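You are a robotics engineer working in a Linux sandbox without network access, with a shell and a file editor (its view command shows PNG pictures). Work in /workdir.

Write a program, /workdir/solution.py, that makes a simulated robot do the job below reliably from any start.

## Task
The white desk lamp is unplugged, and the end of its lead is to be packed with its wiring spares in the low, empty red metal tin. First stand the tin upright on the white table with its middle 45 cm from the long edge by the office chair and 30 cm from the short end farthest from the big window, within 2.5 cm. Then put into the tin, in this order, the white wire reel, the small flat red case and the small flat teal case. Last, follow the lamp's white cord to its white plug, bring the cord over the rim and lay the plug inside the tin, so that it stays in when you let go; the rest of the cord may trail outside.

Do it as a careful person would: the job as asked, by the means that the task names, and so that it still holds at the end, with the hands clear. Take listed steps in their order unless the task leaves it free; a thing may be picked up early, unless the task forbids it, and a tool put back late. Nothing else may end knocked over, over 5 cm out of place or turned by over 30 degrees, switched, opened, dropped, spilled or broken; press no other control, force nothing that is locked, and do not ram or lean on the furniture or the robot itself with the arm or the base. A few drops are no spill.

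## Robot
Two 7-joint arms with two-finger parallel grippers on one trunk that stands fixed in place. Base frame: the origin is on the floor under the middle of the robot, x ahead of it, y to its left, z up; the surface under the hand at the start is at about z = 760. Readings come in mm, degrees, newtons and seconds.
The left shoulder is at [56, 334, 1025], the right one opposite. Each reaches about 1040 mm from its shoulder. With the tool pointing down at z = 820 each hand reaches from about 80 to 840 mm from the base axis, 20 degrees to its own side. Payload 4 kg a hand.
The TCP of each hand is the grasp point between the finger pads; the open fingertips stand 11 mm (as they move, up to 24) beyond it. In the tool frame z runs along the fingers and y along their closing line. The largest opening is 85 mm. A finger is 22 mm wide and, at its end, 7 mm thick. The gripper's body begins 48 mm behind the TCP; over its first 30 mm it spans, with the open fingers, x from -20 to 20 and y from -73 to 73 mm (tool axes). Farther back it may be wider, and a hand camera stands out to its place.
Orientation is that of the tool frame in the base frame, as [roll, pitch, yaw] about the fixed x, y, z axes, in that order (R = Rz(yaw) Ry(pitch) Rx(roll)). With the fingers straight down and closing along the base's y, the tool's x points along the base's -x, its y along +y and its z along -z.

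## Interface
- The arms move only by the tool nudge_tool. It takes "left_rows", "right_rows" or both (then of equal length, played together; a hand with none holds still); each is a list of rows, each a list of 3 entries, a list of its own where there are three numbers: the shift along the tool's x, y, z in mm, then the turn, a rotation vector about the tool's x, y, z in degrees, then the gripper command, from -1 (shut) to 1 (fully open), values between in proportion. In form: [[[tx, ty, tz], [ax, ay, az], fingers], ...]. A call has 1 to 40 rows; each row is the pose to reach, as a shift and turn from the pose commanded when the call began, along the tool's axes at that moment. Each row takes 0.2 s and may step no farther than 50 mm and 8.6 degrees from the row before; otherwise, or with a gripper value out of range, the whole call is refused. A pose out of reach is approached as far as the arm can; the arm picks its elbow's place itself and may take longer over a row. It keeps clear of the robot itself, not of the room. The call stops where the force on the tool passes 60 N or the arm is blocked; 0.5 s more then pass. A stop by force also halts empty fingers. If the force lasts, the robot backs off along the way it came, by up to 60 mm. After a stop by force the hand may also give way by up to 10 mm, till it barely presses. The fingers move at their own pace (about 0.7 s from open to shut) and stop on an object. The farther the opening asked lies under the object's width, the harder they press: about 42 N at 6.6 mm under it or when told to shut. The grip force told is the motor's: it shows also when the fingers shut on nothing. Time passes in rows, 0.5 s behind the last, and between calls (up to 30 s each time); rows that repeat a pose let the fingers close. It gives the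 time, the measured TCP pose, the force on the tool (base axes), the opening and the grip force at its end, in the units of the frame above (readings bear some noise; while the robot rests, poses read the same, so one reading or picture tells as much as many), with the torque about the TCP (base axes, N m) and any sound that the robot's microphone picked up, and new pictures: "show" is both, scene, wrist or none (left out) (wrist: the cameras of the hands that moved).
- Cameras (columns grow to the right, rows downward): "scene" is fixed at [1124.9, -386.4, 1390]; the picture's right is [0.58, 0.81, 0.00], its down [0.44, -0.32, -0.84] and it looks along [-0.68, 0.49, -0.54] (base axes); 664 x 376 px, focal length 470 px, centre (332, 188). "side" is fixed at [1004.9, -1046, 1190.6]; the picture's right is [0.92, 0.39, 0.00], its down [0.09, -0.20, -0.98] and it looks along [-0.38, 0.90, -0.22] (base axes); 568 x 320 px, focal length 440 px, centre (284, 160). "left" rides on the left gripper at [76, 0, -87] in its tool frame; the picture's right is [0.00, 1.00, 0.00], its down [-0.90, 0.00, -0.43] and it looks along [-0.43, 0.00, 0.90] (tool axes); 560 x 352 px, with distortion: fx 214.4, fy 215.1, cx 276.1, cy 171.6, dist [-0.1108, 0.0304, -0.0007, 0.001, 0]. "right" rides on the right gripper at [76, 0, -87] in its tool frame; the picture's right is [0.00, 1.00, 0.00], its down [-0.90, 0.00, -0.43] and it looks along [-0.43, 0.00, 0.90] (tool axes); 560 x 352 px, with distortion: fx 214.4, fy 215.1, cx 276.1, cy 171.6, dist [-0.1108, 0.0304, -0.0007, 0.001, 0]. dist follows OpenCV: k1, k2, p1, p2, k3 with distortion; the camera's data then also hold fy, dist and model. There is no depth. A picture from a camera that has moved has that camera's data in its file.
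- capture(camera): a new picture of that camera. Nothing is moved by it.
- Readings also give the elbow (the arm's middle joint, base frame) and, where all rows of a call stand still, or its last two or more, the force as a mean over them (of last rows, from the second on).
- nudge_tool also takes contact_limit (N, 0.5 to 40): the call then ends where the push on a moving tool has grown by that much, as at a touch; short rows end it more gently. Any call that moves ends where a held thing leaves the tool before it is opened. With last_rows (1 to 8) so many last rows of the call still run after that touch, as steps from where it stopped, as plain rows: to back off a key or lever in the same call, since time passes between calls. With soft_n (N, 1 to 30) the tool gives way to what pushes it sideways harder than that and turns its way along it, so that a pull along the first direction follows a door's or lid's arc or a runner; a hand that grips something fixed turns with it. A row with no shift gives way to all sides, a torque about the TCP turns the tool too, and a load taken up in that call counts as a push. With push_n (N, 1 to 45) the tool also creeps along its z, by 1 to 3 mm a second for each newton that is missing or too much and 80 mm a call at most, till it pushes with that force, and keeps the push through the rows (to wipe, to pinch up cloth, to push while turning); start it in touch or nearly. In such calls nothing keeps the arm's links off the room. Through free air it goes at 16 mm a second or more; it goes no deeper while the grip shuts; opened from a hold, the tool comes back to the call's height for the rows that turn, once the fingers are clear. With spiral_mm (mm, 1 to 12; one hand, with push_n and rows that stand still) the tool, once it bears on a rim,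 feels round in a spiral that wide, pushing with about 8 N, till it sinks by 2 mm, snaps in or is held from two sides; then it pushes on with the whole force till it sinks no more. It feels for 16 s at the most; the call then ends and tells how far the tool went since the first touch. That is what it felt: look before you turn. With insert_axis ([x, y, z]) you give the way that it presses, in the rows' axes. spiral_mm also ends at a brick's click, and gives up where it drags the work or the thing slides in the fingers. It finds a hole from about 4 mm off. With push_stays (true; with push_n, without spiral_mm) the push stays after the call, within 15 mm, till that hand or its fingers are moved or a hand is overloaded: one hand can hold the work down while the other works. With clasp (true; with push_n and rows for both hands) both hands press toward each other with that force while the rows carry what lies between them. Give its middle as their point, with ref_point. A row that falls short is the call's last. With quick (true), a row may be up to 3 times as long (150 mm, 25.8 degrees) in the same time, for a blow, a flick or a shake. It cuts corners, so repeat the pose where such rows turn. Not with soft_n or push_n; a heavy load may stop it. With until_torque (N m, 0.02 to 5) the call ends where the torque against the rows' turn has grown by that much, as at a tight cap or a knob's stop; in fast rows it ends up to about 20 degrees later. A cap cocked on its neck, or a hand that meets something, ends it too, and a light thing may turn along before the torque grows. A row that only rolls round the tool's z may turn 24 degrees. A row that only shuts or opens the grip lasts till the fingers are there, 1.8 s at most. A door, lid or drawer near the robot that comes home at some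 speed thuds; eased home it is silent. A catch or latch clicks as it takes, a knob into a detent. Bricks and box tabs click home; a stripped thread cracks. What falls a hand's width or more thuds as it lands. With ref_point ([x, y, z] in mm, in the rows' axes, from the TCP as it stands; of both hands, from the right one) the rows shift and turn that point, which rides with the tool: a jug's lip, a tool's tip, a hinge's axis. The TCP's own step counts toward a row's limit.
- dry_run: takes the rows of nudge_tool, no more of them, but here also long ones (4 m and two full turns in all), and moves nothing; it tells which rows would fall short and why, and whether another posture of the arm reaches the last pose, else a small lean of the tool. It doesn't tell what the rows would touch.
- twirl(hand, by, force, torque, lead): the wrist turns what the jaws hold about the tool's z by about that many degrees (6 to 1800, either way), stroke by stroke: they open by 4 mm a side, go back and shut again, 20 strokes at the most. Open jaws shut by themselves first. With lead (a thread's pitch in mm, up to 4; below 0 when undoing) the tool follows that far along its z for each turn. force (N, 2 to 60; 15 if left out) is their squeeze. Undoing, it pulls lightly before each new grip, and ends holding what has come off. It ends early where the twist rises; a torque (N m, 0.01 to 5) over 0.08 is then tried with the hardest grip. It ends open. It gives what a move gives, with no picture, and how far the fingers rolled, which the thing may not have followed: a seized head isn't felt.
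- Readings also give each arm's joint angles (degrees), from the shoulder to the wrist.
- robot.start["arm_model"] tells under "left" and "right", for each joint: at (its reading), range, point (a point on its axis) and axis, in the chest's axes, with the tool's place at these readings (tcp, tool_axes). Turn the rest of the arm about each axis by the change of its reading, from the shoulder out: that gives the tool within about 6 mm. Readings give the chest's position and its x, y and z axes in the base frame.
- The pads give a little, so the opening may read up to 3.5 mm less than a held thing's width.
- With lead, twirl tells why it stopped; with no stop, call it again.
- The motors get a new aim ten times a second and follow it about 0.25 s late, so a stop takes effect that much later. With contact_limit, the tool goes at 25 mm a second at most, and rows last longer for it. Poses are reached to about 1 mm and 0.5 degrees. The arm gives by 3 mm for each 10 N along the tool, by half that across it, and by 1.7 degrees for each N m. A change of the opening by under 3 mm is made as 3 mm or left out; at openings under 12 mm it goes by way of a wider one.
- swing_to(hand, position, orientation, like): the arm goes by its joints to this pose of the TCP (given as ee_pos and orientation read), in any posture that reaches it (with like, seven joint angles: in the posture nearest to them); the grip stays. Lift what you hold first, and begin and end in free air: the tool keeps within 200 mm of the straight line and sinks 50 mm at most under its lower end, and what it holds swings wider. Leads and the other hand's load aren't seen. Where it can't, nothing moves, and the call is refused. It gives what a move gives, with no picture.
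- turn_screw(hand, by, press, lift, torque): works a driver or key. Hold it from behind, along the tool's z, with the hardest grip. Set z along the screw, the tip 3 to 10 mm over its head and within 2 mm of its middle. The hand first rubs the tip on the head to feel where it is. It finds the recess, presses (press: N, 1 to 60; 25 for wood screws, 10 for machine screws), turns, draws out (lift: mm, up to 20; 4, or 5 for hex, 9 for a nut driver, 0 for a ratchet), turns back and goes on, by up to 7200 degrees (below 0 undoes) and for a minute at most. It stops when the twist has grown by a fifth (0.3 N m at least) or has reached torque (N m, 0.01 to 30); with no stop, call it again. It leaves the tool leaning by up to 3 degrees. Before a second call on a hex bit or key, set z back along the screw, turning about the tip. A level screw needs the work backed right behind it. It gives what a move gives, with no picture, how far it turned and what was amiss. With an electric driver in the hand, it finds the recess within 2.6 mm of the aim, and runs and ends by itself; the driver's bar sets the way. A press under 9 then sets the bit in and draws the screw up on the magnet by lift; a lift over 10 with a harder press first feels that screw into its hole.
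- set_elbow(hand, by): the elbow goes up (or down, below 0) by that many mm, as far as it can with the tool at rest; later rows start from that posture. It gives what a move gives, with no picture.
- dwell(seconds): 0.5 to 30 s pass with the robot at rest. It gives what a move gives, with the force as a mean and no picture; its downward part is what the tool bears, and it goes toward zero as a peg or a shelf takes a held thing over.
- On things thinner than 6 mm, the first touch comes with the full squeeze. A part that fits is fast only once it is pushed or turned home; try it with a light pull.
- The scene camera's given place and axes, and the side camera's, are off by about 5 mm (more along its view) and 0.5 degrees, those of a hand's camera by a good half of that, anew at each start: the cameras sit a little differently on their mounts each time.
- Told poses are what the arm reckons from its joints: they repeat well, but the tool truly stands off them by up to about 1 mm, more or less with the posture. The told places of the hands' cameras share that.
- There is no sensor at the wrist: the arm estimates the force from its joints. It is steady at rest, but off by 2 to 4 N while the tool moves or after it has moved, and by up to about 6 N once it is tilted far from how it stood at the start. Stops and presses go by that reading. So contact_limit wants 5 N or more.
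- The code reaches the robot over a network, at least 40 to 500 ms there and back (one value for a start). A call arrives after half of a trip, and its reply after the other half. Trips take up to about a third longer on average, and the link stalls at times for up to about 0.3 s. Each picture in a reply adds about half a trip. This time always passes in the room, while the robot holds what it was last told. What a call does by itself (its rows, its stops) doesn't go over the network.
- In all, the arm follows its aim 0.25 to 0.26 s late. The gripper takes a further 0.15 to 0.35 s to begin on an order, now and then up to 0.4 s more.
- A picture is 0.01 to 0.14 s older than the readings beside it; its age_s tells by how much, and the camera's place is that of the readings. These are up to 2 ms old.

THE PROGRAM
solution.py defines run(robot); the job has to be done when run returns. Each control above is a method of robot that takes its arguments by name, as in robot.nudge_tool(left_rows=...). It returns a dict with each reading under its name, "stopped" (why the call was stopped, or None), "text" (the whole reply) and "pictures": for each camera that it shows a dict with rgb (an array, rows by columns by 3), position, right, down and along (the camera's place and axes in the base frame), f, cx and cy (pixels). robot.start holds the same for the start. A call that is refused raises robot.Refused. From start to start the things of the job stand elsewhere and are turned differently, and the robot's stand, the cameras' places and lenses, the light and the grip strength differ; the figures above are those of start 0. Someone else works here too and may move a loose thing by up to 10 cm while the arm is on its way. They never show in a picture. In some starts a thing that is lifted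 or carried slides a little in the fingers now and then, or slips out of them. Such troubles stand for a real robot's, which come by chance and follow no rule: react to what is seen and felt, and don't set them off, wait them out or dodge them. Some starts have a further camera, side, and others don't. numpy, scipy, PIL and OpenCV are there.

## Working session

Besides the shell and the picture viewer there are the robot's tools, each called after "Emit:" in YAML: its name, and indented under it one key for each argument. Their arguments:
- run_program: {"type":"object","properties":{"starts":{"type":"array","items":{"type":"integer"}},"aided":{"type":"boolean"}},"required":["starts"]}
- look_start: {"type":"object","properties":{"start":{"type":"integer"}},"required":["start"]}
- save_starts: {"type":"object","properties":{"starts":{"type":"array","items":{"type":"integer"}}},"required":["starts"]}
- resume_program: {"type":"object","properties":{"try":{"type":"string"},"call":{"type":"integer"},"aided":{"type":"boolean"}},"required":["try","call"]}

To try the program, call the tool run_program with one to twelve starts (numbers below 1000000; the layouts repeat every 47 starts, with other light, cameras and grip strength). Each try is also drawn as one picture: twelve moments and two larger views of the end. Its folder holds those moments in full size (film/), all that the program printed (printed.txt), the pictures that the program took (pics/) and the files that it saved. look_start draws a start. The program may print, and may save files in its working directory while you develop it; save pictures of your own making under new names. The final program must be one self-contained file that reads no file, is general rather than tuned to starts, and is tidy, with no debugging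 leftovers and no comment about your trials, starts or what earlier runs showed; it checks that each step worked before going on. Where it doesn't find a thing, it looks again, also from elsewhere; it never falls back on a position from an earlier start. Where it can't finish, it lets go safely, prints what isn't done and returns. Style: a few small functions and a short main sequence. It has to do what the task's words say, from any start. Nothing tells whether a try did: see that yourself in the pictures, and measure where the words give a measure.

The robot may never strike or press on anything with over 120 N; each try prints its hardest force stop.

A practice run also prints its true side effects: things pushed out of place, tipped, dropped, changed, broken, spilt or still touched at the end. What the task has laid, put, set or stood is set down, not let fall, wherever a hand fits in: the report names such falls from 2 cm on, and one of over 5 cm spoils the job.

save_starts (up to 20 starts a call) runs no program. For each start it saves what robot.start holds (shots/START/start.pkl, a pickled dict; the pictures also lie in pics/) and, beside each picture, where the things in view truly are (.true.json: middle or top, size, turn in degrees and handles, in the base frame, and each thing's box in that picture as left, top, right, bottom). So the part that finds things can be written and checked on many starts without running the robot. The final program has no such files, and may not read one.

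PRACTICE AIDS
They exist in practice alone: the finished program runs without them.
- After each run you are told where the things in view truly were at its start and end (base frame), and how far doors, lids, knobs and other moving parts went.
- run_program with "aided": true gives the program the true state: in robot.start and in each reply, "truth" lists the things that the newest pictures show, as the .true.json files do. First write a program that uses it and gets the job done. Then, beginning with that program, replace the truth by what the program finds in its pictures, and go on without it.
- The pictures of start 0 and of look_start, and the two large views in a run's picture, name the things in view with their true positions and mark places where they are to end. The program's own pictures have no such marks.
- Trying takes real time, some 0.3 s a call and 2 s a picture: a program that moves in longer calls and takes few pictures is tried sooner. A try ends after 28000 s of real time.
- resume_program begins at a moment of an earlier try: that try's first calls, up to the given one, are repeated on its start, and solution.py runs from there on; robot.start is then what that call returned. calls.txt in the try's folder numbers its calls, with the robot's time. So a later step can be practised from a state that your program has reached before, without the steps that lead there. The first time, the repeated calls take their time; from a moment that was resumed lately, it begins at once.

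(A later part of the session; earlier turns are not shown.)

```bash
cd /workdir; cat src/c_zplug.py src/d_arm.py src/e_room.py
```

```text
# ---------------------------------------------------------------- finding the plug

PLUG_HALF, PLUG_BEVEL = np.array([19.8, 17.7, 12.0]), 5.5
PLUG_BALLS = np.array([(*(corner * (PLUG_HALF - PLUG_BEVEL)), PLUG_BEVEL) for corner in np.array(list(product((-1, 1), repeat=3)))]
                      + [(0, 9.5, -29, 2), (0, -9.5, -29, 2), (30, 0, 2.5, 4), (45, 0, 2.5, 2)])


def cordless(view, place):
    """The brightness map with bright lines as thin as the cord wiped out."""
    size = 2 * int(4 / view.millimetres(place) + 0.5) + 1
    image = cv2.morphologyEx(view.grey, cv2.MORPH_OPEN, cv2.getStructuringElement(cv2.MORPH_ELLIPSE, (size, size)))
    return np.where(view.hidden, np.float32(np.nan), cv2.GaussianBlur(image, (0, 0), 0.6))


def box_outline(C, R, eye):
    """The six straight edges that bound the plug's body as seen from the eye: middles, half lengths, normals, shares."""
    sight, axes, core = unit(C - eye)[:, None], R.transpose(0, 2, 1), PLUG_HALF - PLUG_BEVEL
    normals = unit(np.cross(axes, sight))
    normals = np.concatenate([normals, -normals], 1)
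    middles = C[:, None] + (np.sign(np.round(normals @ R, 4)) * core) @ axes + PLUG_BEVEL * normals
    reach = np.tile(axes * core[:, None], (1, 2, 1))
    lengths = np.linalg.norm(np.cross(reach, sight), axis=-1)
    return middles, reach, normals, lengths / lengths.sum(1, keepdims=True)


def edge_marks(view, image, middles, reach, normals, gap, count, darker):
    """How clearly straight edges show, a brighter inside counting for more than a darker one."""
    def mark(step):
        return np.log1p(np.minimum(np.abs(step), 0.25) / 0.03) * np.where(step.T > 0, 1, darker).T

    centre = view.project(middles)
    along, across = view.project(middles + reach) - centre, view.project(middles + gap * normals) - centre
    pixels = centre[:, :, None] + along[:, :, None] * np.linspace(-0.9, 0.9, count)[:, None]
    steps = np.nan_to_num(sample(image, pixels - across[:, :, None]) - sample(image, pixels + across[:, :, None]))
    return (mark(steps).mean(2) + mark(steps.mean(2))) / 2


def pin_marks(view, C, R, gap):
    """How clearly the two pins show as thin lines, where the plug's body doesn't hide them."""
    points = np.array(list(product([0], (-9.5, 9.5), (-18, -23, -28))))
    eye = ((view.eye - C)[:, None] @ R)
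    through = points + eye * (-PLUG_HALF[2] - points[:, 2:]) / np.maximum(eye[..., 2:], 1)
    shown = np.clip((np.abs(through) - PLUG_HALF)[..., :2].max(-1) / 3, 0, 1)
    middles, across = C[:, None] + points @ R.transpose(0, 2, 1), (3 + gap) * unit(np.cross(R[:, :, 2], C - view.eye))[:, None]
    left, middle, right = (sample(view.maps["grey"], view.project(middles + side * across)) for side in (-1, 0, 1))
    ridge = np.maximum(np.minimum(left, right) - middle, 0.5 * (middle - np.maximum(left, right)))
    return (np.nan_to_num(np.log1p(np.clip(ridge, 0, 0.2) / 0.03) - 0.4) * shown).mean(1)


def sleeve_marks(view, C, R, gap):
    """How clearly the cord's sleeve shows: bright against the table, but also shaded in front of the plug."""
    sight, sleeve = unit(C - view.eye), R[:, :, 0]
    away, normals = (sleeve * sight).sum(1), unit(np.cross(sleeve, sight))[:, None] * [[1], [-1]]
    middles = (C + 28 * sleeve + 2.5 * R[:, :, 2])[:, None] + 4.4 * normals
    darker = np.where(away < -0.7, 0.7, -0.3)
    marks = edge_marks(view, view.maps["grey"], middles, 5 * sleeve[:, None], normals, gap, 3, darker)
    return ((marks.mean(1) + marks.min(1)) / 2 - 0.4) * np.clip(2.2 * (0.75 - away), 0, 1)


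def plug_score(views, place):
    """A score for poses of the plug (x towards its cord, pins along -z), by its outline, sleeve and pins."""
    bodies = [cordless(view, place) for view in views]

    def score(C, R, size):
        total = 0
        for view, body in zip(views, bodies):
            gap = 1.3 * view.millimetres(place) * max(1, size / 1.5)
            middles, reach, normals, shares = box_outline(C, R, view.eye)
            outline = (edge_marks(view, body, middles, reach, normals, gap, 5, 0.5) * shares).sum(1)
            total = total + outline + 0.22 * sleeve_marks(view, C, R, gap) + 0.4 * pin_marks(view, C, R, gap)
        return total / len(views)
    return score


def plug_foot(C, R):
    """The height of the plug's lowest point over the table."""
    return (C[:, 2:] + R[:, 2] @ PLUG_BALLS[:, :3].T - PLUG_BALLS[:, 3]).min(1) - TABLE


def resting(C, R):
    """A bonus for poses in which the plug can lie on the table, most likely on its pins."""
    foot = plug_foot(C, R)
    askew = 0.3 * np.minimum(np.abs(R[:, 2, 1]), 0.25) + 0.12 * (R[:, 2, 2] < -0.2) + np.maximum(-R[:, 2, 0] - 0.55, 0)
    return 0.08 - 0.03 * np.maximum(-foot - 2, 0) - 0.015 * np.maximum(foot - 2, 0) - askew


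def fit_plug(views, place, on_table=True):
    """The pose of the plug near the place, and how well it suits the pictures."""
    looks, random = plug_score(views, place), np.random.default_rng(0)

    def score(C, R, size):
        return looks(C, R, size) + on_table * resting(C, R)

    angles = random.uniform(-1, 1, (8000, 3)) * [180, 50, 120]
    angles[:4000 * on_table, 2] = 0
    R = Rotation.from_euler("ZYX", angles, degrees=True).as_matrix()
    C = place + 8 * random.normal(size=(8000, 3))
    C[:, 2] -= on_table * plug_foot(C, R)
    best = np.argsort(-score(C, R, 4.5))[:200]
    C, R, _ = refine(score, C[best], R[best], 4, np.eye(3), np.eye(3), 10, 12)
    C, R = np.repeat(C[:8], 8, 0), (R[:8, None] @ Rotation.create_group("D4").as_matrix()).reshape(-1, 3, 3)
    C, R, scores = refine(score, C, R, 2, np.eye(3), np.eye(3), 12, 24)
    return Pose(C[0], R[0]), scores[0]


def spot_plug(views, places, count):
    """The likeliest plugs round the given places on the table, as (pose, score), the best one first."""
    C = np.repeat(places + 28 * UP, 4, axis=0)
    R = np.tile([turn("z", yaw) for yaw in (0, 22, 45, 67)], (len(places), 1, 1))
    found = []
    for view in views:
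        middles, reach, normals, shares = box_outline(C, R, view.eye)
        marks = edge_marks(view, cordless(view, places.mean(0)), middles, reach, normals, 5.0, 3, 0.25)
        scores = (np.sqrt(marks) * shares).sum(1)
        for _ in range(count):
            place = C[scores.argmax()]
            scores = np.where(np.linalg.norm(C - place, axis=1) < 35, -1, scores)
            showing = [other for other in views if np.isfinite(sample(other.maps["grey"], other.project(place)))]
            if showing and all(apart(place, pose.p) > 20 for pose, _ in found):
                found.append(fit_plug(showing, place))
    return sorted(found, key=lambda plug: -plug[1])


def plug_distance(plug, points):
    """Signed distance of points from the plug's body."""
    q = np.abs((points - plug.p) @ plug.R) - PLUG_HALF + PLUG_BEVEL
    return np.linalg.norm(np.maximum(q, 0), axis=-1) - PLUG_BEVEL


def cord_marks(view, points, along):
    """By how much a line that runs this way through the points is brighter than both its sides."""
    def brightness(aside):
        return np.mean([sample(view.maps["grey"], view.project(points + aside + on * along)) for on in (-3, 0, 3)], 0)

    across = unit(np.cross(along, points - view.eye))
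    left, right = (np.fmin(brightness(3.2 * side * across), brightness(4.6 * side * across)) for side in (-1, 1))
    return brightness(0) - np.maximum(left, right)


def cord_points(views, plug):
    """Points round the plug, 3 mm apart, that look like its cord in all the views."""
    points = np.random.default_rng(0).uniform([-85, -85, TABLE - plug.p[2]], [85, 85, 100], (250000, 3)) + plug.p
    points = points[plug_distance(plug, points) > 5]
    for view in views:
        pixels, white = view.project(points), sample(view.grey, view.project(plug.p))
        ridges = sample(cv2.dilate(view.grey - cordless(view, plug.p), None), pixels)
        points = points[(ridges > 0.02) & (sample(view.grey, pixels) > white - 0.45)]
    ways = unit(np.array(list(product((-1.0, 0.0, 1.0), repeat=3))[:13]))
    marks = np.nan_to_num([np.min([cord_marks(view, points, way) for view in views], 0) for way in ways])
    return 3 * np.unique(np.round(points[marks.max(0) > 0.03] / 3), axis=0)

# ---------------------------------------------------------------- the hand's shape and the room it needs

def fingertip(opening):
    """How far the fingertips stand beyond the TCP."""
    return np.sqrt(57.5 ** 2 - (opening / 2 - 5.7) ** 2) - 33.1


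def hand_balls(opening):
    """Balls (x, y, z, radius in the tool frame) that fill the fingers, the gripper, its camera and the wrist."""
    tip, half = fingertip(opening), opening / 2
    finger = [(half + out, tip - back, r) for out, back, r in
              [(3.5, 3.5, 3.5), (3.5, 12, 3.5), (4, 21, 4), (5, 30, 5), (9, 39, 6), (17, 45, 7), (25, 51, 7)]]
    finger += [((half + 85) / 2, (tip - 126) / 2, 8), (60, -78, 10)]
    balls = [(side * max(11 - r, 8 * (r > 5)), jaw * y, z, r) for y, z, r in finger for jaw in (-1, 1) for side in (-1, 1)]
    balls += [(0, 0, z, r) for z, r in [(-105, 40), (-140, 44), (-180, 47), (-225, 47), (-270, 47), (-310, 52)]]
    balls += [(0, 20, -70, 21), (0, -20, -70, 21), (82, 0, -100, 28), (-48, 0, -125, 28),
              (55, 20, -180, 35), (55, -20, -180, 35)]
    return np.array(balls, float)


Block = namedtuple("Block", "pose half rounding hollow", defaults=[False])


def distance_to(block, points):
    """Signed distance of points from an upright block with rounded corners; a hollow one is only its wall."""
    x, y, z = np.moveaxis(np.abs((points - block.pose.p) @ block.pose.R) - block.half, -1, 0)
    x, y = x + block.rounding, y + block.rounding
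    side = np.hypot(np.maximum(x, 0), np.maximum(y, 0)) + np.minimum(np.maximum(x, y), 0) - block.rounding
    if block.hollow:
        side = np.abs(side + 2.5) - 2.5
    return np.hypot(np.maximum(side, 0), np.maximum(z, 0)) + np.minimum(np.maximum(side, z), 0)


def clearance(poses, balls, blocks):
    """For each pose, the least gap (up to 30 mm) between the balls and the blocks, and that to the table."""
    points = poses.p[:, None] + balls[:, :3] @ poses.R.transpose(0, 2, 1)
    gaps = np.full(len(points), 30.0)
    for block in blocks:
        near = np.minimum(distance_to(block, backed(poses, 80).p), distance_to(block, backed(poses, 260).p)) < 165
        gaps[near] = np.minimum(gaps[near], (distance_to(block, points[near]) - balls[:, 3]).min(1))
    return gaps, (points[..., 2] - balls[:, 3]).min(1) - TABLE


# ---------------------------------------------------------------- one arm

class Arm:
    def __init__(self, robot, side):
        self.robot, self.side, self.reading = robot, side, robot.start
        self.home = Pose(np.array([430.0, 260.0, 1080.0] if side == "left" else [340.0, -440.0, 1100.0]), attitude(0, 15))
        self.asked, self.load = 85.0, None
        self.offset, self.trust = np.zeros(3), 0.5

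    @property
    def pose(self):
        return Pose(np.array(self.reading[self.side + "_ee_pos"]), turn("xyz", *self.reading[self.side + "_orientation"]))

    @property
    def opening(self):
        return self.reading[self.side + "_grip_width"]

    def bearing(self, point):
        return heading_of(point - SHOULDER[self.side])

    def twist(self, poses):
        return abs(wrap(heading_of(poses.R[..., 0]) - self.bearing(poses.p)))

    def wrist(self, poses):
        """The way from the shoulder to the wrist."""
        return backed(poses, 309.5).p - SHOULDER[self.side]

    def reaches(self, poses):
        far = np.linalg.norm(self.wrist(poses), axis=-1)
        return (far > 275) & (far < 727) & (self.twist(poses) < 140)

    def straightness(self, poses):
        """From 0 to 1, how near the hand comes to lining up with the forearm, where the wrist may flip over."""
        wrist = self.wrist(poses)
        far, tool = np.linalg.norm(wrist, axis=-1), poses.R[..., 2]
        droop = np.arccos(np.clip((far ** 2 + 314 ** 2 - 421 ** 2) / (628 * far), -1, 1)) - np.arcsin(wrist[..., 2] / far)
        ahead = (tool * unit(wrist * [1, 1, 0])).sum(-1)
        return np.clip((20 - np.degrees(np.arctan2(-tool[..., 2], ahead) - droop)) / 20, 0, 1)

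    @property
    def wound(self):
        """Whether the wrist's joints stand so far round that they may run into their stops."""
        return abs(self.reading[self.side + "_joint angles"][4]) > 95

    def view(self, picture):
        """The picture as a view; with the jaws wide open it also serves to check the camera's mount."""
        if self.opening > 84:
            offset, trust = camera_offset(View(picture, self.pose, self.opening), self.opening)
            if trust > self.trust:
                self.offset, self.trust = offset, trust
        return View(picture, self.pose, self.opening, self.offset)

    def look(self):
        return self.view(self.robot.capture(camera=self.side)["pictures"][self.side])

    def play(self, poses, **options):
        start = inverse(self.pose)
        fingers = float(np.clip(self.asked / 42.5 - 1, -1, 1))
        steps = [compose(start, pose) for pose in poses]
        rows = [[s.p.tolist(), Rotation.from_matrix(s.R).as_rotvec(degrees=True).tolist(), fingers] for s in steps]
        self.reading = self.robot.nudge_tool(**{self.side + "_rows": rows}, show="none", **options)
        if self.load and (self.opening < self.load.least or "left the tool" in (self.reading["stopped"] or "")):
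            name, self.load = self.load.name, None
            raise Trouble(f"the {name} left the fingers")
        return self.reading["stopped"]

    def follow(self, goals, step, **options):
        poses = path(self.pose, goals, step, 7.0)
        for first in range(0, len(poses), 40):
            stopped = self.play(poses[first:first + 40], **options)
            if stopped:
                return stopped
        return None

    def move(self, *goals, step=36.0):
        """Go through the poses on straight lines."""
        stopped = self.follow(goals, step)
        if stopped:
            raise Trouble(f"the {self.side} arm was stopped: {stopped}")

    def feel(self, *goals, limit=7.0):
        """Go slowly and stop at a touch; gives the way that is left, a degree of turn counting as a millimetre."""
        self.follow(goals, 5.0, contact_limit=limit)
        return np.linalg.norm(goals[-1].p - self.pose.p) + max(angle_between(goals[-1], self.pose) - 3, 0)

    def grip(self, opening):
        self.asked, self.load = opening, None
        self.play([self.pose] * 2)
        return self.opening

    def raise_elbow(self):
        """Bring the elbow back up where it has swung out sideways."""
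        if abs(self.reading[self.side + "_joint angles"][2]) > 40 and self.reading[self.side + "_elbow"][2] < 1300:
            self.reading = self.robot.set_elbow(hand=self.side, by=250)

    def swing_home(self):
        """Take up the usual posture: elbow up, camera ahead."""
        turn_in = self.bearing(self.home.p) * (1 if self.side == "right" else -1)
        self.reading = self.robot.swing_to(
            hand=self.side, position=self.home.p.tolist(), like=[turn_in, 10, 0, 90, 0, 60, 0],
            orientation=Rotation.from_matrix(self.home.R).as_euler("xyz", degrees=True).tolist())

# ---------------------------------------------------------------- the table and what stands on it

# In the table's frame x runs along the edge by the chair and y along the short end, from their common corner.
GOAL = np.array([300.0, 450.0, 0.0])
WORK_AREA = (800, 680)
LOOKOUTS = [(230, 230, 72, 450), (470, 170, 68, 420), (270, 500, 68, 380), (100, 100, 78, 330), (100, 400, 72, 330),
            (620, 120, 62, 300), (520, 380, 60, 330), (300, 60, 72, 300)]  # x, y, how steeply and from how far
CORD_LOOKOUTS = [(240, 760, 62, 330), (320, 430, 68, 360), (130, 470, 70, 330)]
CORD_ROOT, CORD_LENGTH = np.array([480.0, 760.0, 0.0]), 560.0
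FURNISHING = {  # middle, half sizes, turn, rounding
    "lamp head": ((500, 570, 298), (192, 24, 14), 0, 0), "lamp arm": ((500, 650, 370), (25, 75, 70), 0, 0),
    "lamp post": ((515, 700, 215), (30, 18, 215), 0, 0), "lamp foot": ((530, 685, 10), (62, 67, 12), 0, 0),
    "speaker": ((106, 912, 54), (40, 40, 54), 10, 10), "spool": ((599, 100, 23), (18, 18, 23), 0, 18),
    "pot": ((660, 880, 95), (165, 125, 97), 0, 30), "stapler": ((720, 700, 20), (100, 60, 20), 0, 0),
    "canvas": ((400, 925, 95), (95, 60, 97), 0, 0), "tall canvas": ((320, 960, 140), (80, 22, 140), 0, 0),
    "wall": ((400, 1100, 240), (900, 110, 600), 0, 0), "cart": ((-200, 800, -60), (180, 250, 200), 0, 0),
    "mat": ((900, 405, -20), (252, 146, 20), 0, 0),
}


def table_edges(view):
    """Points in the table's plane where a plain, pale surface ends, with the directions into that surface."""
    rgb = cv2.GaussianBlur(view.picture["rgb"], (0, 0), 1).astype(np.float32)
    low, high = rgb.min(2), rgb.max(2)
    slope = np.stack([cv2.Sobel(low, cv2.CV_32F, 1, 0), cv2.Sobel(low, cv2.CV_32F, 0, 1)], -1)
    free = ~ndimage.binary_dilation(view.hidden, iterations=12)
    plain = free & (high - low < 0.22 * high) & (low > 0.55 * np.percentile(low[free], 90)) & (np.linalg.norm(slope, axis=-1) < 32)
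    rows, columns = np.nonzero(free & (cv2.Canny(np.int16(slope[..., 0]), np.int16(slope[..., 1]), 40, 80, L2gradient=True) > 0))
    pixels, inward = np.c_[columns, rows], unit(slope[rows, columns])
    points, further, inside = (view.on_plane(pixels + step, TABLE) for step in (0, inward[:, ::-1] * [-1, 1], inward))
    normals = unit(np.cross(further - points, UP))
    normals *= np.sign(((inside - points) * normals).sum(1, keepdims=True))
    good = np.all([sample(np.float32(plain), pixels + step * inward) > 0.5 for step in (6, 10, 14)], axis=0)
    good &= ((points - view.eye) @ view.axes[2] > 0) & (np.linalg.norm(points - view.eye, axis=1) < 1000)
    return np.c_[points, normals][good]


def find_table(views):
    """The table's frame, from the two edges that meet at the corner before the robot."""
    edges = np.concatenate([table_edges(view) for view in views])

    def strongest_line(inward):
        offsets = edges[edges[:, 3:] @ inward > 0.95, :3] @ inward
        votes = ndimage.gaussian_filter1d(np.histogram(offsets, 800, (-200, 600))[0].astype(float), 3)
        return votes.max(), votes.argmax() - 199.5

    frames = [turn("z", yaw) for yaw in np.arange(-75, -15, 0.2)]
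    lines = np.array([[strongest_line(R[:, axis]) for axis in (0, 1)] for R in frames])
    best = lines[:, :, 0].prod(1).argmax()
    if lines[best, :, 0].min() < 2:
        raise Trouble("the table's corner is not to be seen")
    return Pose(frames[best] @ [*lines[best, :, 1], TABLE], frames[best])
```

```bash
cd /workdir; cat src/f_bench.py src/g_handle.py
```

```text
# ---------------------------------------------------------------- what is known, and getting about

Load = namedtuple("Load", "name pose least")


def block_of(name, pose):
    kind = KINDS[name]
    middle = [*pose.p[:2], pose.p[2] if name == "plug" else pose.p[2] + kind.half[2]]
    return Block(upright(middle, heading_of(pose.R[:, 0])), np.array(kind.half), kind.rounding)


def room(arm, poses, opening, blocks):
    """The gap round the hand at each pose; far below zero where the arm can't take the pose."""
    gaps, able = np.full(len(poses.p), -100.0), arm.reaches(poses)
    sideways, below = clearance(Pose(poses.p[able], poses.R[able]), hand_balls(opening), blocks)
    gaps[able] = np.where(below > 0, sideways, -100)
    return gaps


class Bench:
    """The arms, the table, where the things on it were last seen and which ones are in the tin."""

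    def __init__(self, robot):
        self.left, self.right = Arm(robot, "left"), Arm(robot, "right")
        self.views = [arm.view(robot.start["pictures"][arm.side]) for arm in (self.left, self.right)]
        self.table = find_table(self.views)
        self.things, self.packed, self.cord = {}, [], np.zeros((0, 3))

    def spot(self, x, y, z=0.0):
        return self.table.p + self.table.R @ [x, y, z]

    @property
    def goal(self):
        return self.spot(*GOAL)

    def blocks(self, but=()):
        fixed = [Block(compose(self.table, upright(middle, yaw)), np.array(half), rounding)
                 for middle, half, yaw, rounding in FURNISHING.values()]
        return fixed + [block_of(name, pose) for name, pose in self.things.items() if name not in but]

    def travel(self, arm, goal):
        """Go to the pose by the shortest way that leaves room: straight, over the things or drawn back."""
        def turning_points(pose):
            back = unit((SHOULDER[arm.side] - pose.p) * [1, 1, 0])
            return [shifted(pose, max(TABLE + height - pose.p[2], 0) * UP + far * back)
                    for height, far in [(0, 0), (90, 0), (140, 0), (90, 120), (180, 120), (200, 240)]]

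        def cost(way):
            poses = batch(path(start, way, 30, 10))
            gaps, below = clearance(poses, balls, blocks)
            pull = np.maximum(np.linalg.norm(poses.p - self.spot(*CORD_ROOT), axis=1) - 400, 0) * tethered
            squeeze = np.maximum(30 - np.minimum(gaps, below + 10), 0) ** 2 / 30
            return (1 + 8 * ~arm.reaches(poses) + 3 * arm.straightness(poses) + squeeze + pull).sum()

        start, balls, blocks = arm.pose, hand_balls(max(arm.asked, arm.opening)), self.blocks()
        tethered = bool(arm.load) and arm.load.name == "plug"
        if arm.load:
            body = block_of(arm.load.name, upright((0, 0, 0), 0))
            corners = body.pose.p + (body.half - body.half[2]) * list(product((-1, 1), (-1, 1), [0]))
            balls = np.r_[balls, np.c_[arm.load.pose.p + corners @ arm.load.pose.R.T, [body.half[2]] * 4]]
        ways = []
        for first, last in product(turning_points(start), turning_points(goal)):
            middle = (first.p + last.p) / 2
            ways += [[first, last, goal], [first, Pose(middle, attitude(arm.bearing(middle), 25)), last, goal]]
        way = min(ways, key=cost)
        for pose in [pose for pose in way if np.linalg.norm(pose.p - start.p) * np.linalg.norm(pose.p - goal.p) > 1] + [goal]:
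            arm.move(pose)
            arm.raise_elbow()

    def unwind(self, arm):
        if arm.wound:
            self.travel(arm, arm.home)
            arm.swing_home()

    def look_at(self, point, down, far, aside=0.0):
        """The left hand's view of the point from about that steeply above, that far off and that much from the side.

        From afar the point is in the picture's middle; from close by it may be off it, to spare the wrist."""
        arm, close = self.left, far < 250
        changes = np.array(list(product((0, -10, 10, -20, 20, -35, 35, -50, 50), (0, -8, 8, -16, 16, -24, -32), (0, 30, 60, 100),
                                        (0, 0.5, 1) if close else [0], range(0, 61, 10) if close else [0])))
        swing, dip, further, straighten, lower = changes.T
        swing, slope = aside + swing, down + dip
        eyes = point - (far + further)[:, None] * turn("ZY", arm.bearing(point) + swing, slope)[..., 0]
        R = attitude(arm.bearing(point) + swing * (1 - straighten), 115.5 - slope - lower)
        poses = Pose(eyes - R @ CAMERA, R)
        up, across, ahead = (unit(point - eyes)[:, None] @ R @ turn("y", -25.5))[:, 0].T
        askance = np.maximum(np.maximum(np.abs(across) / 0.75, np.abs(up - 0.22 * ahead) / 0.3) - ahead, 0)
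        blocks = [block for block in self.blocks() if distance_to(block, point) > 15]
        free = np.min([distance_to(block, np.linspace(point, eyes, 20)).min(0) for block in blocks], axis=0)
        costs = np.abs(changes) @ [1, 1.2, 0.25, 2, 0.1] + 300 * askance + 2 * np.maximum(28 - free, 0)
        costs += 10 * np.maximum(25 - room(arm, poses, 85, self.blocks()), 0) + 30 * close * arm.straightness(poses)
        arm.asked = arm.asked if arm.load else 85
        self.travel(arm, Pose(poses.p[costs.argmin()], poses.R[costs.argmin()]))
        return arm.look()

    def image_for(self, view, name):
        tone = KINDS[name].tone
        if name == "tin" or "tin" not in self.things:
            return view.maps[tone]
        return view.without(tone, self.things["tin"].p + np.r_[circle(55, 60, 16), circle(46, 0, 16)][:, :3])

    def notice(self, view, name):
        """Look for the thing all over the table in the view, and note its pose if it is there."""
        kind, image = KINDS[name], self.image_for(view, name)
        places = spots(view, image, kind.spot, 2 * kind.half[2], self.table, WORK_AREA, 8 if name == "reel" else 3)
        pose, score = fit(view, image, name, places) if len(places) else (None, 0)
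        if score > kind.sure:
            self.things[name] = pose
        return score > kind.sure

    def confirm(self, view, name, within):
        """Check that the thing still lies as it was last seen, and note its pose more exactly."""
        before = self.things[name]
        pose, score = fit(view, self.image_for(view, name), name, before.p[None], 4.0)
        turned = "case" in name and angle_between(before, pose) > 20
        if score > 0.8 * KINDS[name].sure and apart(pose.p, before.p) < within and not turned:
            self.things[name] = pose
            return
        del self.things[name]
        self.notice(view, name)
        raise Trouble(f"the {name} isn't as it was last seen")

    def search(self, names):
        """Look over the table from one place after another till all the things are found; gives the views."""
        views = []
        for x, y, down, far in LOOKOUTS:
            missing = [name for name in names if name not in self.things]
            if not missing:
                break
            views.append(self.look_at(self.spot(x, y), down, far))
            for name in missing:
                self.notice(views[-1], name)
        return views

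    def where(self, name):
        if name not in self.things:
            find_plug(self) if name == "plug" else self.search([name])
        if name not in self.things:
            raise Trouble(f"the {name} is not to be seen")
        return self.things[name]


# ---------------------------------------------------------------- choosing a grip, taking and setting down

# Both poses are the tool's in the thing's frame: as the jaws come round it, and once they have squared it.
Grip = namedtuple("Grip", "entry hold opening width cost")
Plan = namedtuple("Plan", "arm grip target mark")


def fingers_at(tip, R, width):
    return backed(Pose(np.array(tip, float), R), fingertip(width))


def tin_grips(opening):
    """The tin is taken by its wall, on the right or the left."""
    for heading, tilt, side in product(range(0, 360, 15), (15, 22, 30, 38), (-1, 1)):
        hold = compose(upright((0, 0, 0), heading), fingers_at((0, 45 * side, 36), attitude(0, tilt, -9 * side), 2))
        yield Grip(hold, hold, opening, 6, 0)


def spare_grips(name, tilts, either_way=False):
    """The reel is taken from any side, a case by its ends or, if either way will do, also by its sides."""
    headings = range(0, 360, 15) if name == "reel" else range(0, 360, 90 if either_way else 180)
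    for heading, tilt, play in product(headings, tilts, (22, 12)):
        width = 38 if "case" in name and heading % 180 else KINDS[name].width
        ahead = min(tilt / 4 - (6 if name == "reel" else 10), 0)
        tip = (ahead, 0, 13 if name == "reel" else max(6.5, 2.5 + 11 * np.sin(np.radians(tilt))))
        hold = compose(upright((0, 0, 0), heading), fingers_at(tip, attitude(0, tilt), width))
        yield Grip(hold, hold, width + play, width, 12 - play / 2)


def ease(arm, poses, opening, blocks):
    """How well the hand can come to the poses: by the room round it, an easy wrist and a steep tool, camera on top."""
    gaps = np.minimum(room(arm, poses, opening, blocks), room(arm, backed(poses, 50), opening, blocks))
    rise, lean, pitch = np.degrees(np.arcsin(0.999 * poses.R[:, 2].T))
    strain = arm.twist(poses) / 30 + 3 * arm.straightness(poses) + (90 + pitch) / 8 + np.maximum(pitch + 40, 0) / 2
    strain += np.abs(lean) / 5 + np.maximum(-10 - rise, 0) / 2
    return np.where(gaps > -2, np.minimum(gaps, 15) - strain, -np.inf)


def plan_move(bench, name, grips, targets, arms, there=None):
    """The best arm, grip and target (from pairs of a pose and its cost), or None if none will do.

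    The hand has to keep clear of the other things, and at the target of the blocks that are there."""
    thing, blocks, grips, picks = bench.where(name), bench.blocks([name]), list(grips), []
    for arm, opening in product(arms, {grip.opening for grip in grips} if targets else []):
        alike = [grip for grip in grips if grip.opening == opening]
        marks = ease(arm, compose(thing, batch(grip.entry for grip in alike)), opening, blocks)
        picks += [(mark - grip.cost - 6 * (arm is bench.right), arm, grip) for mark, grip in zip(marks, alike) if mark > -np.inf]
    plan, tried = None, set()
    places, costs = (batch(pose for pose, _ in targets), np.array([cost for _, cost in targets])) if picks else (None, None)
    for mark, arm, grip in sorted(picks, key=lambda pick: -pick[0]):
        if (arm, id(grip.hold)) in tried or (plan and mark + 15 - costs.min() < plan.mark):
            continue
        tried.add((arm, id(grip.hold)))
        marks = mark + ease(arm, compose(places, grip.hold), grip.width + 10, there or blocks) - costs
        if marks.max() > (plan.mark if plan else -np.inf):
            plan = Plan(arm, grip, targets[marks.argmax()][0], marks.max())
    return plan


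def take(bench, name, plan):
    """Grip the thing and lift it, looking at it again before and after the fingers come round it."""
    arm, grip = plan.arm, plan.grip
    check = confirm_plug if name == "plug" else Bench.confirm
    arm.asked = 85
    bench.unwind(arm)
    bench.travel(arm, backed(compose(bench.things[name], grip.entry), 65))
    check(bench, arm.look(), name, 20)
    entry = compose(bench.things[name], grip.entry)
    arm.grip(grip.opening)
    arm.move(backed(entry, 42))
    if arm.feel(entry) > 5:
        raise Trouble(f"the fingers met something at the {name}")
    if name != "plug":
        bench.confirm(arm.look(), name, 7)
    else: arm.look()
    width = arm.grip(0)
    if not (width > 2.5 if name == "plug" else abs(width - grip.width) < 5):
        arm.grip(grip.opening)
        raise Trouble(f"the grip on the {name} is {width:.0f} mm wide")
    del bench.things[name]
    arm.load = Load(name, inverse(grip.hold), width / 2 if name == "tin" else width / 3)
    arm.move(shifted(arm.pose, 30 * UP), step=10)


def let_go(arm, play):
    arm.grip(arm.opening + play)
    arm.move(backed(arm.pose, 55), step=10)


def set_down(bench, arm, target):
    """Lower the held thing till the table bears it, and let go."""
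    name, pose = arm.load.name, compose(target, inverse(arm.load.pose))
    bench.travel(arm, shifted(pose, 25 * UP))
    arm.feel(shifted(pose, -5 * UP))
    let_go(arm, 18)
    bench.things[name] = target


def free_spots(bench, name):
    """Poses on the near part of the table, clear of the other things and the goal, that suit the left hand."""
    others = [pose.p for other, pose in bench.things.items() if other != name] + [bench.goal]
    places = [bench.spot(x, y) for x, y in product(range(90, 400, 60), range(90, 340, 60))]
    gaps = [min(apart(place, other) for other in others) for place in places]
    return [(upright(place, bench.left.bearing(place) + flip), max(170 - gap, 0) / 10 + apart(place, bench.spot(200, 200)) / 50)
            for place, gap in zip(places, gaps) if gap > 115 for flip in (0, 180)]


def fetch_near(bench, name):
    """Bring a spare, with either hand, to where the left hand can take it well."""
    grips = spare_grips(name, (5, 15, 25, 35, 45), either_way=True)
    plan = plan_move(bench, name, grips, free_spots(bench, name), [bench.left, bench.right])
    if plan is None:
        raise Trouble(f"no hand can get at the {name}")
    if plan.arm is bench.right:
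        bench.travel(bench.left, bench.left.home)
    take(bench, name, plan)
    set_down(bench, plan.arm, plan.target)
    if plan.arm is bench.right:
        bench.travel(bench.right, bench.right.home)
```

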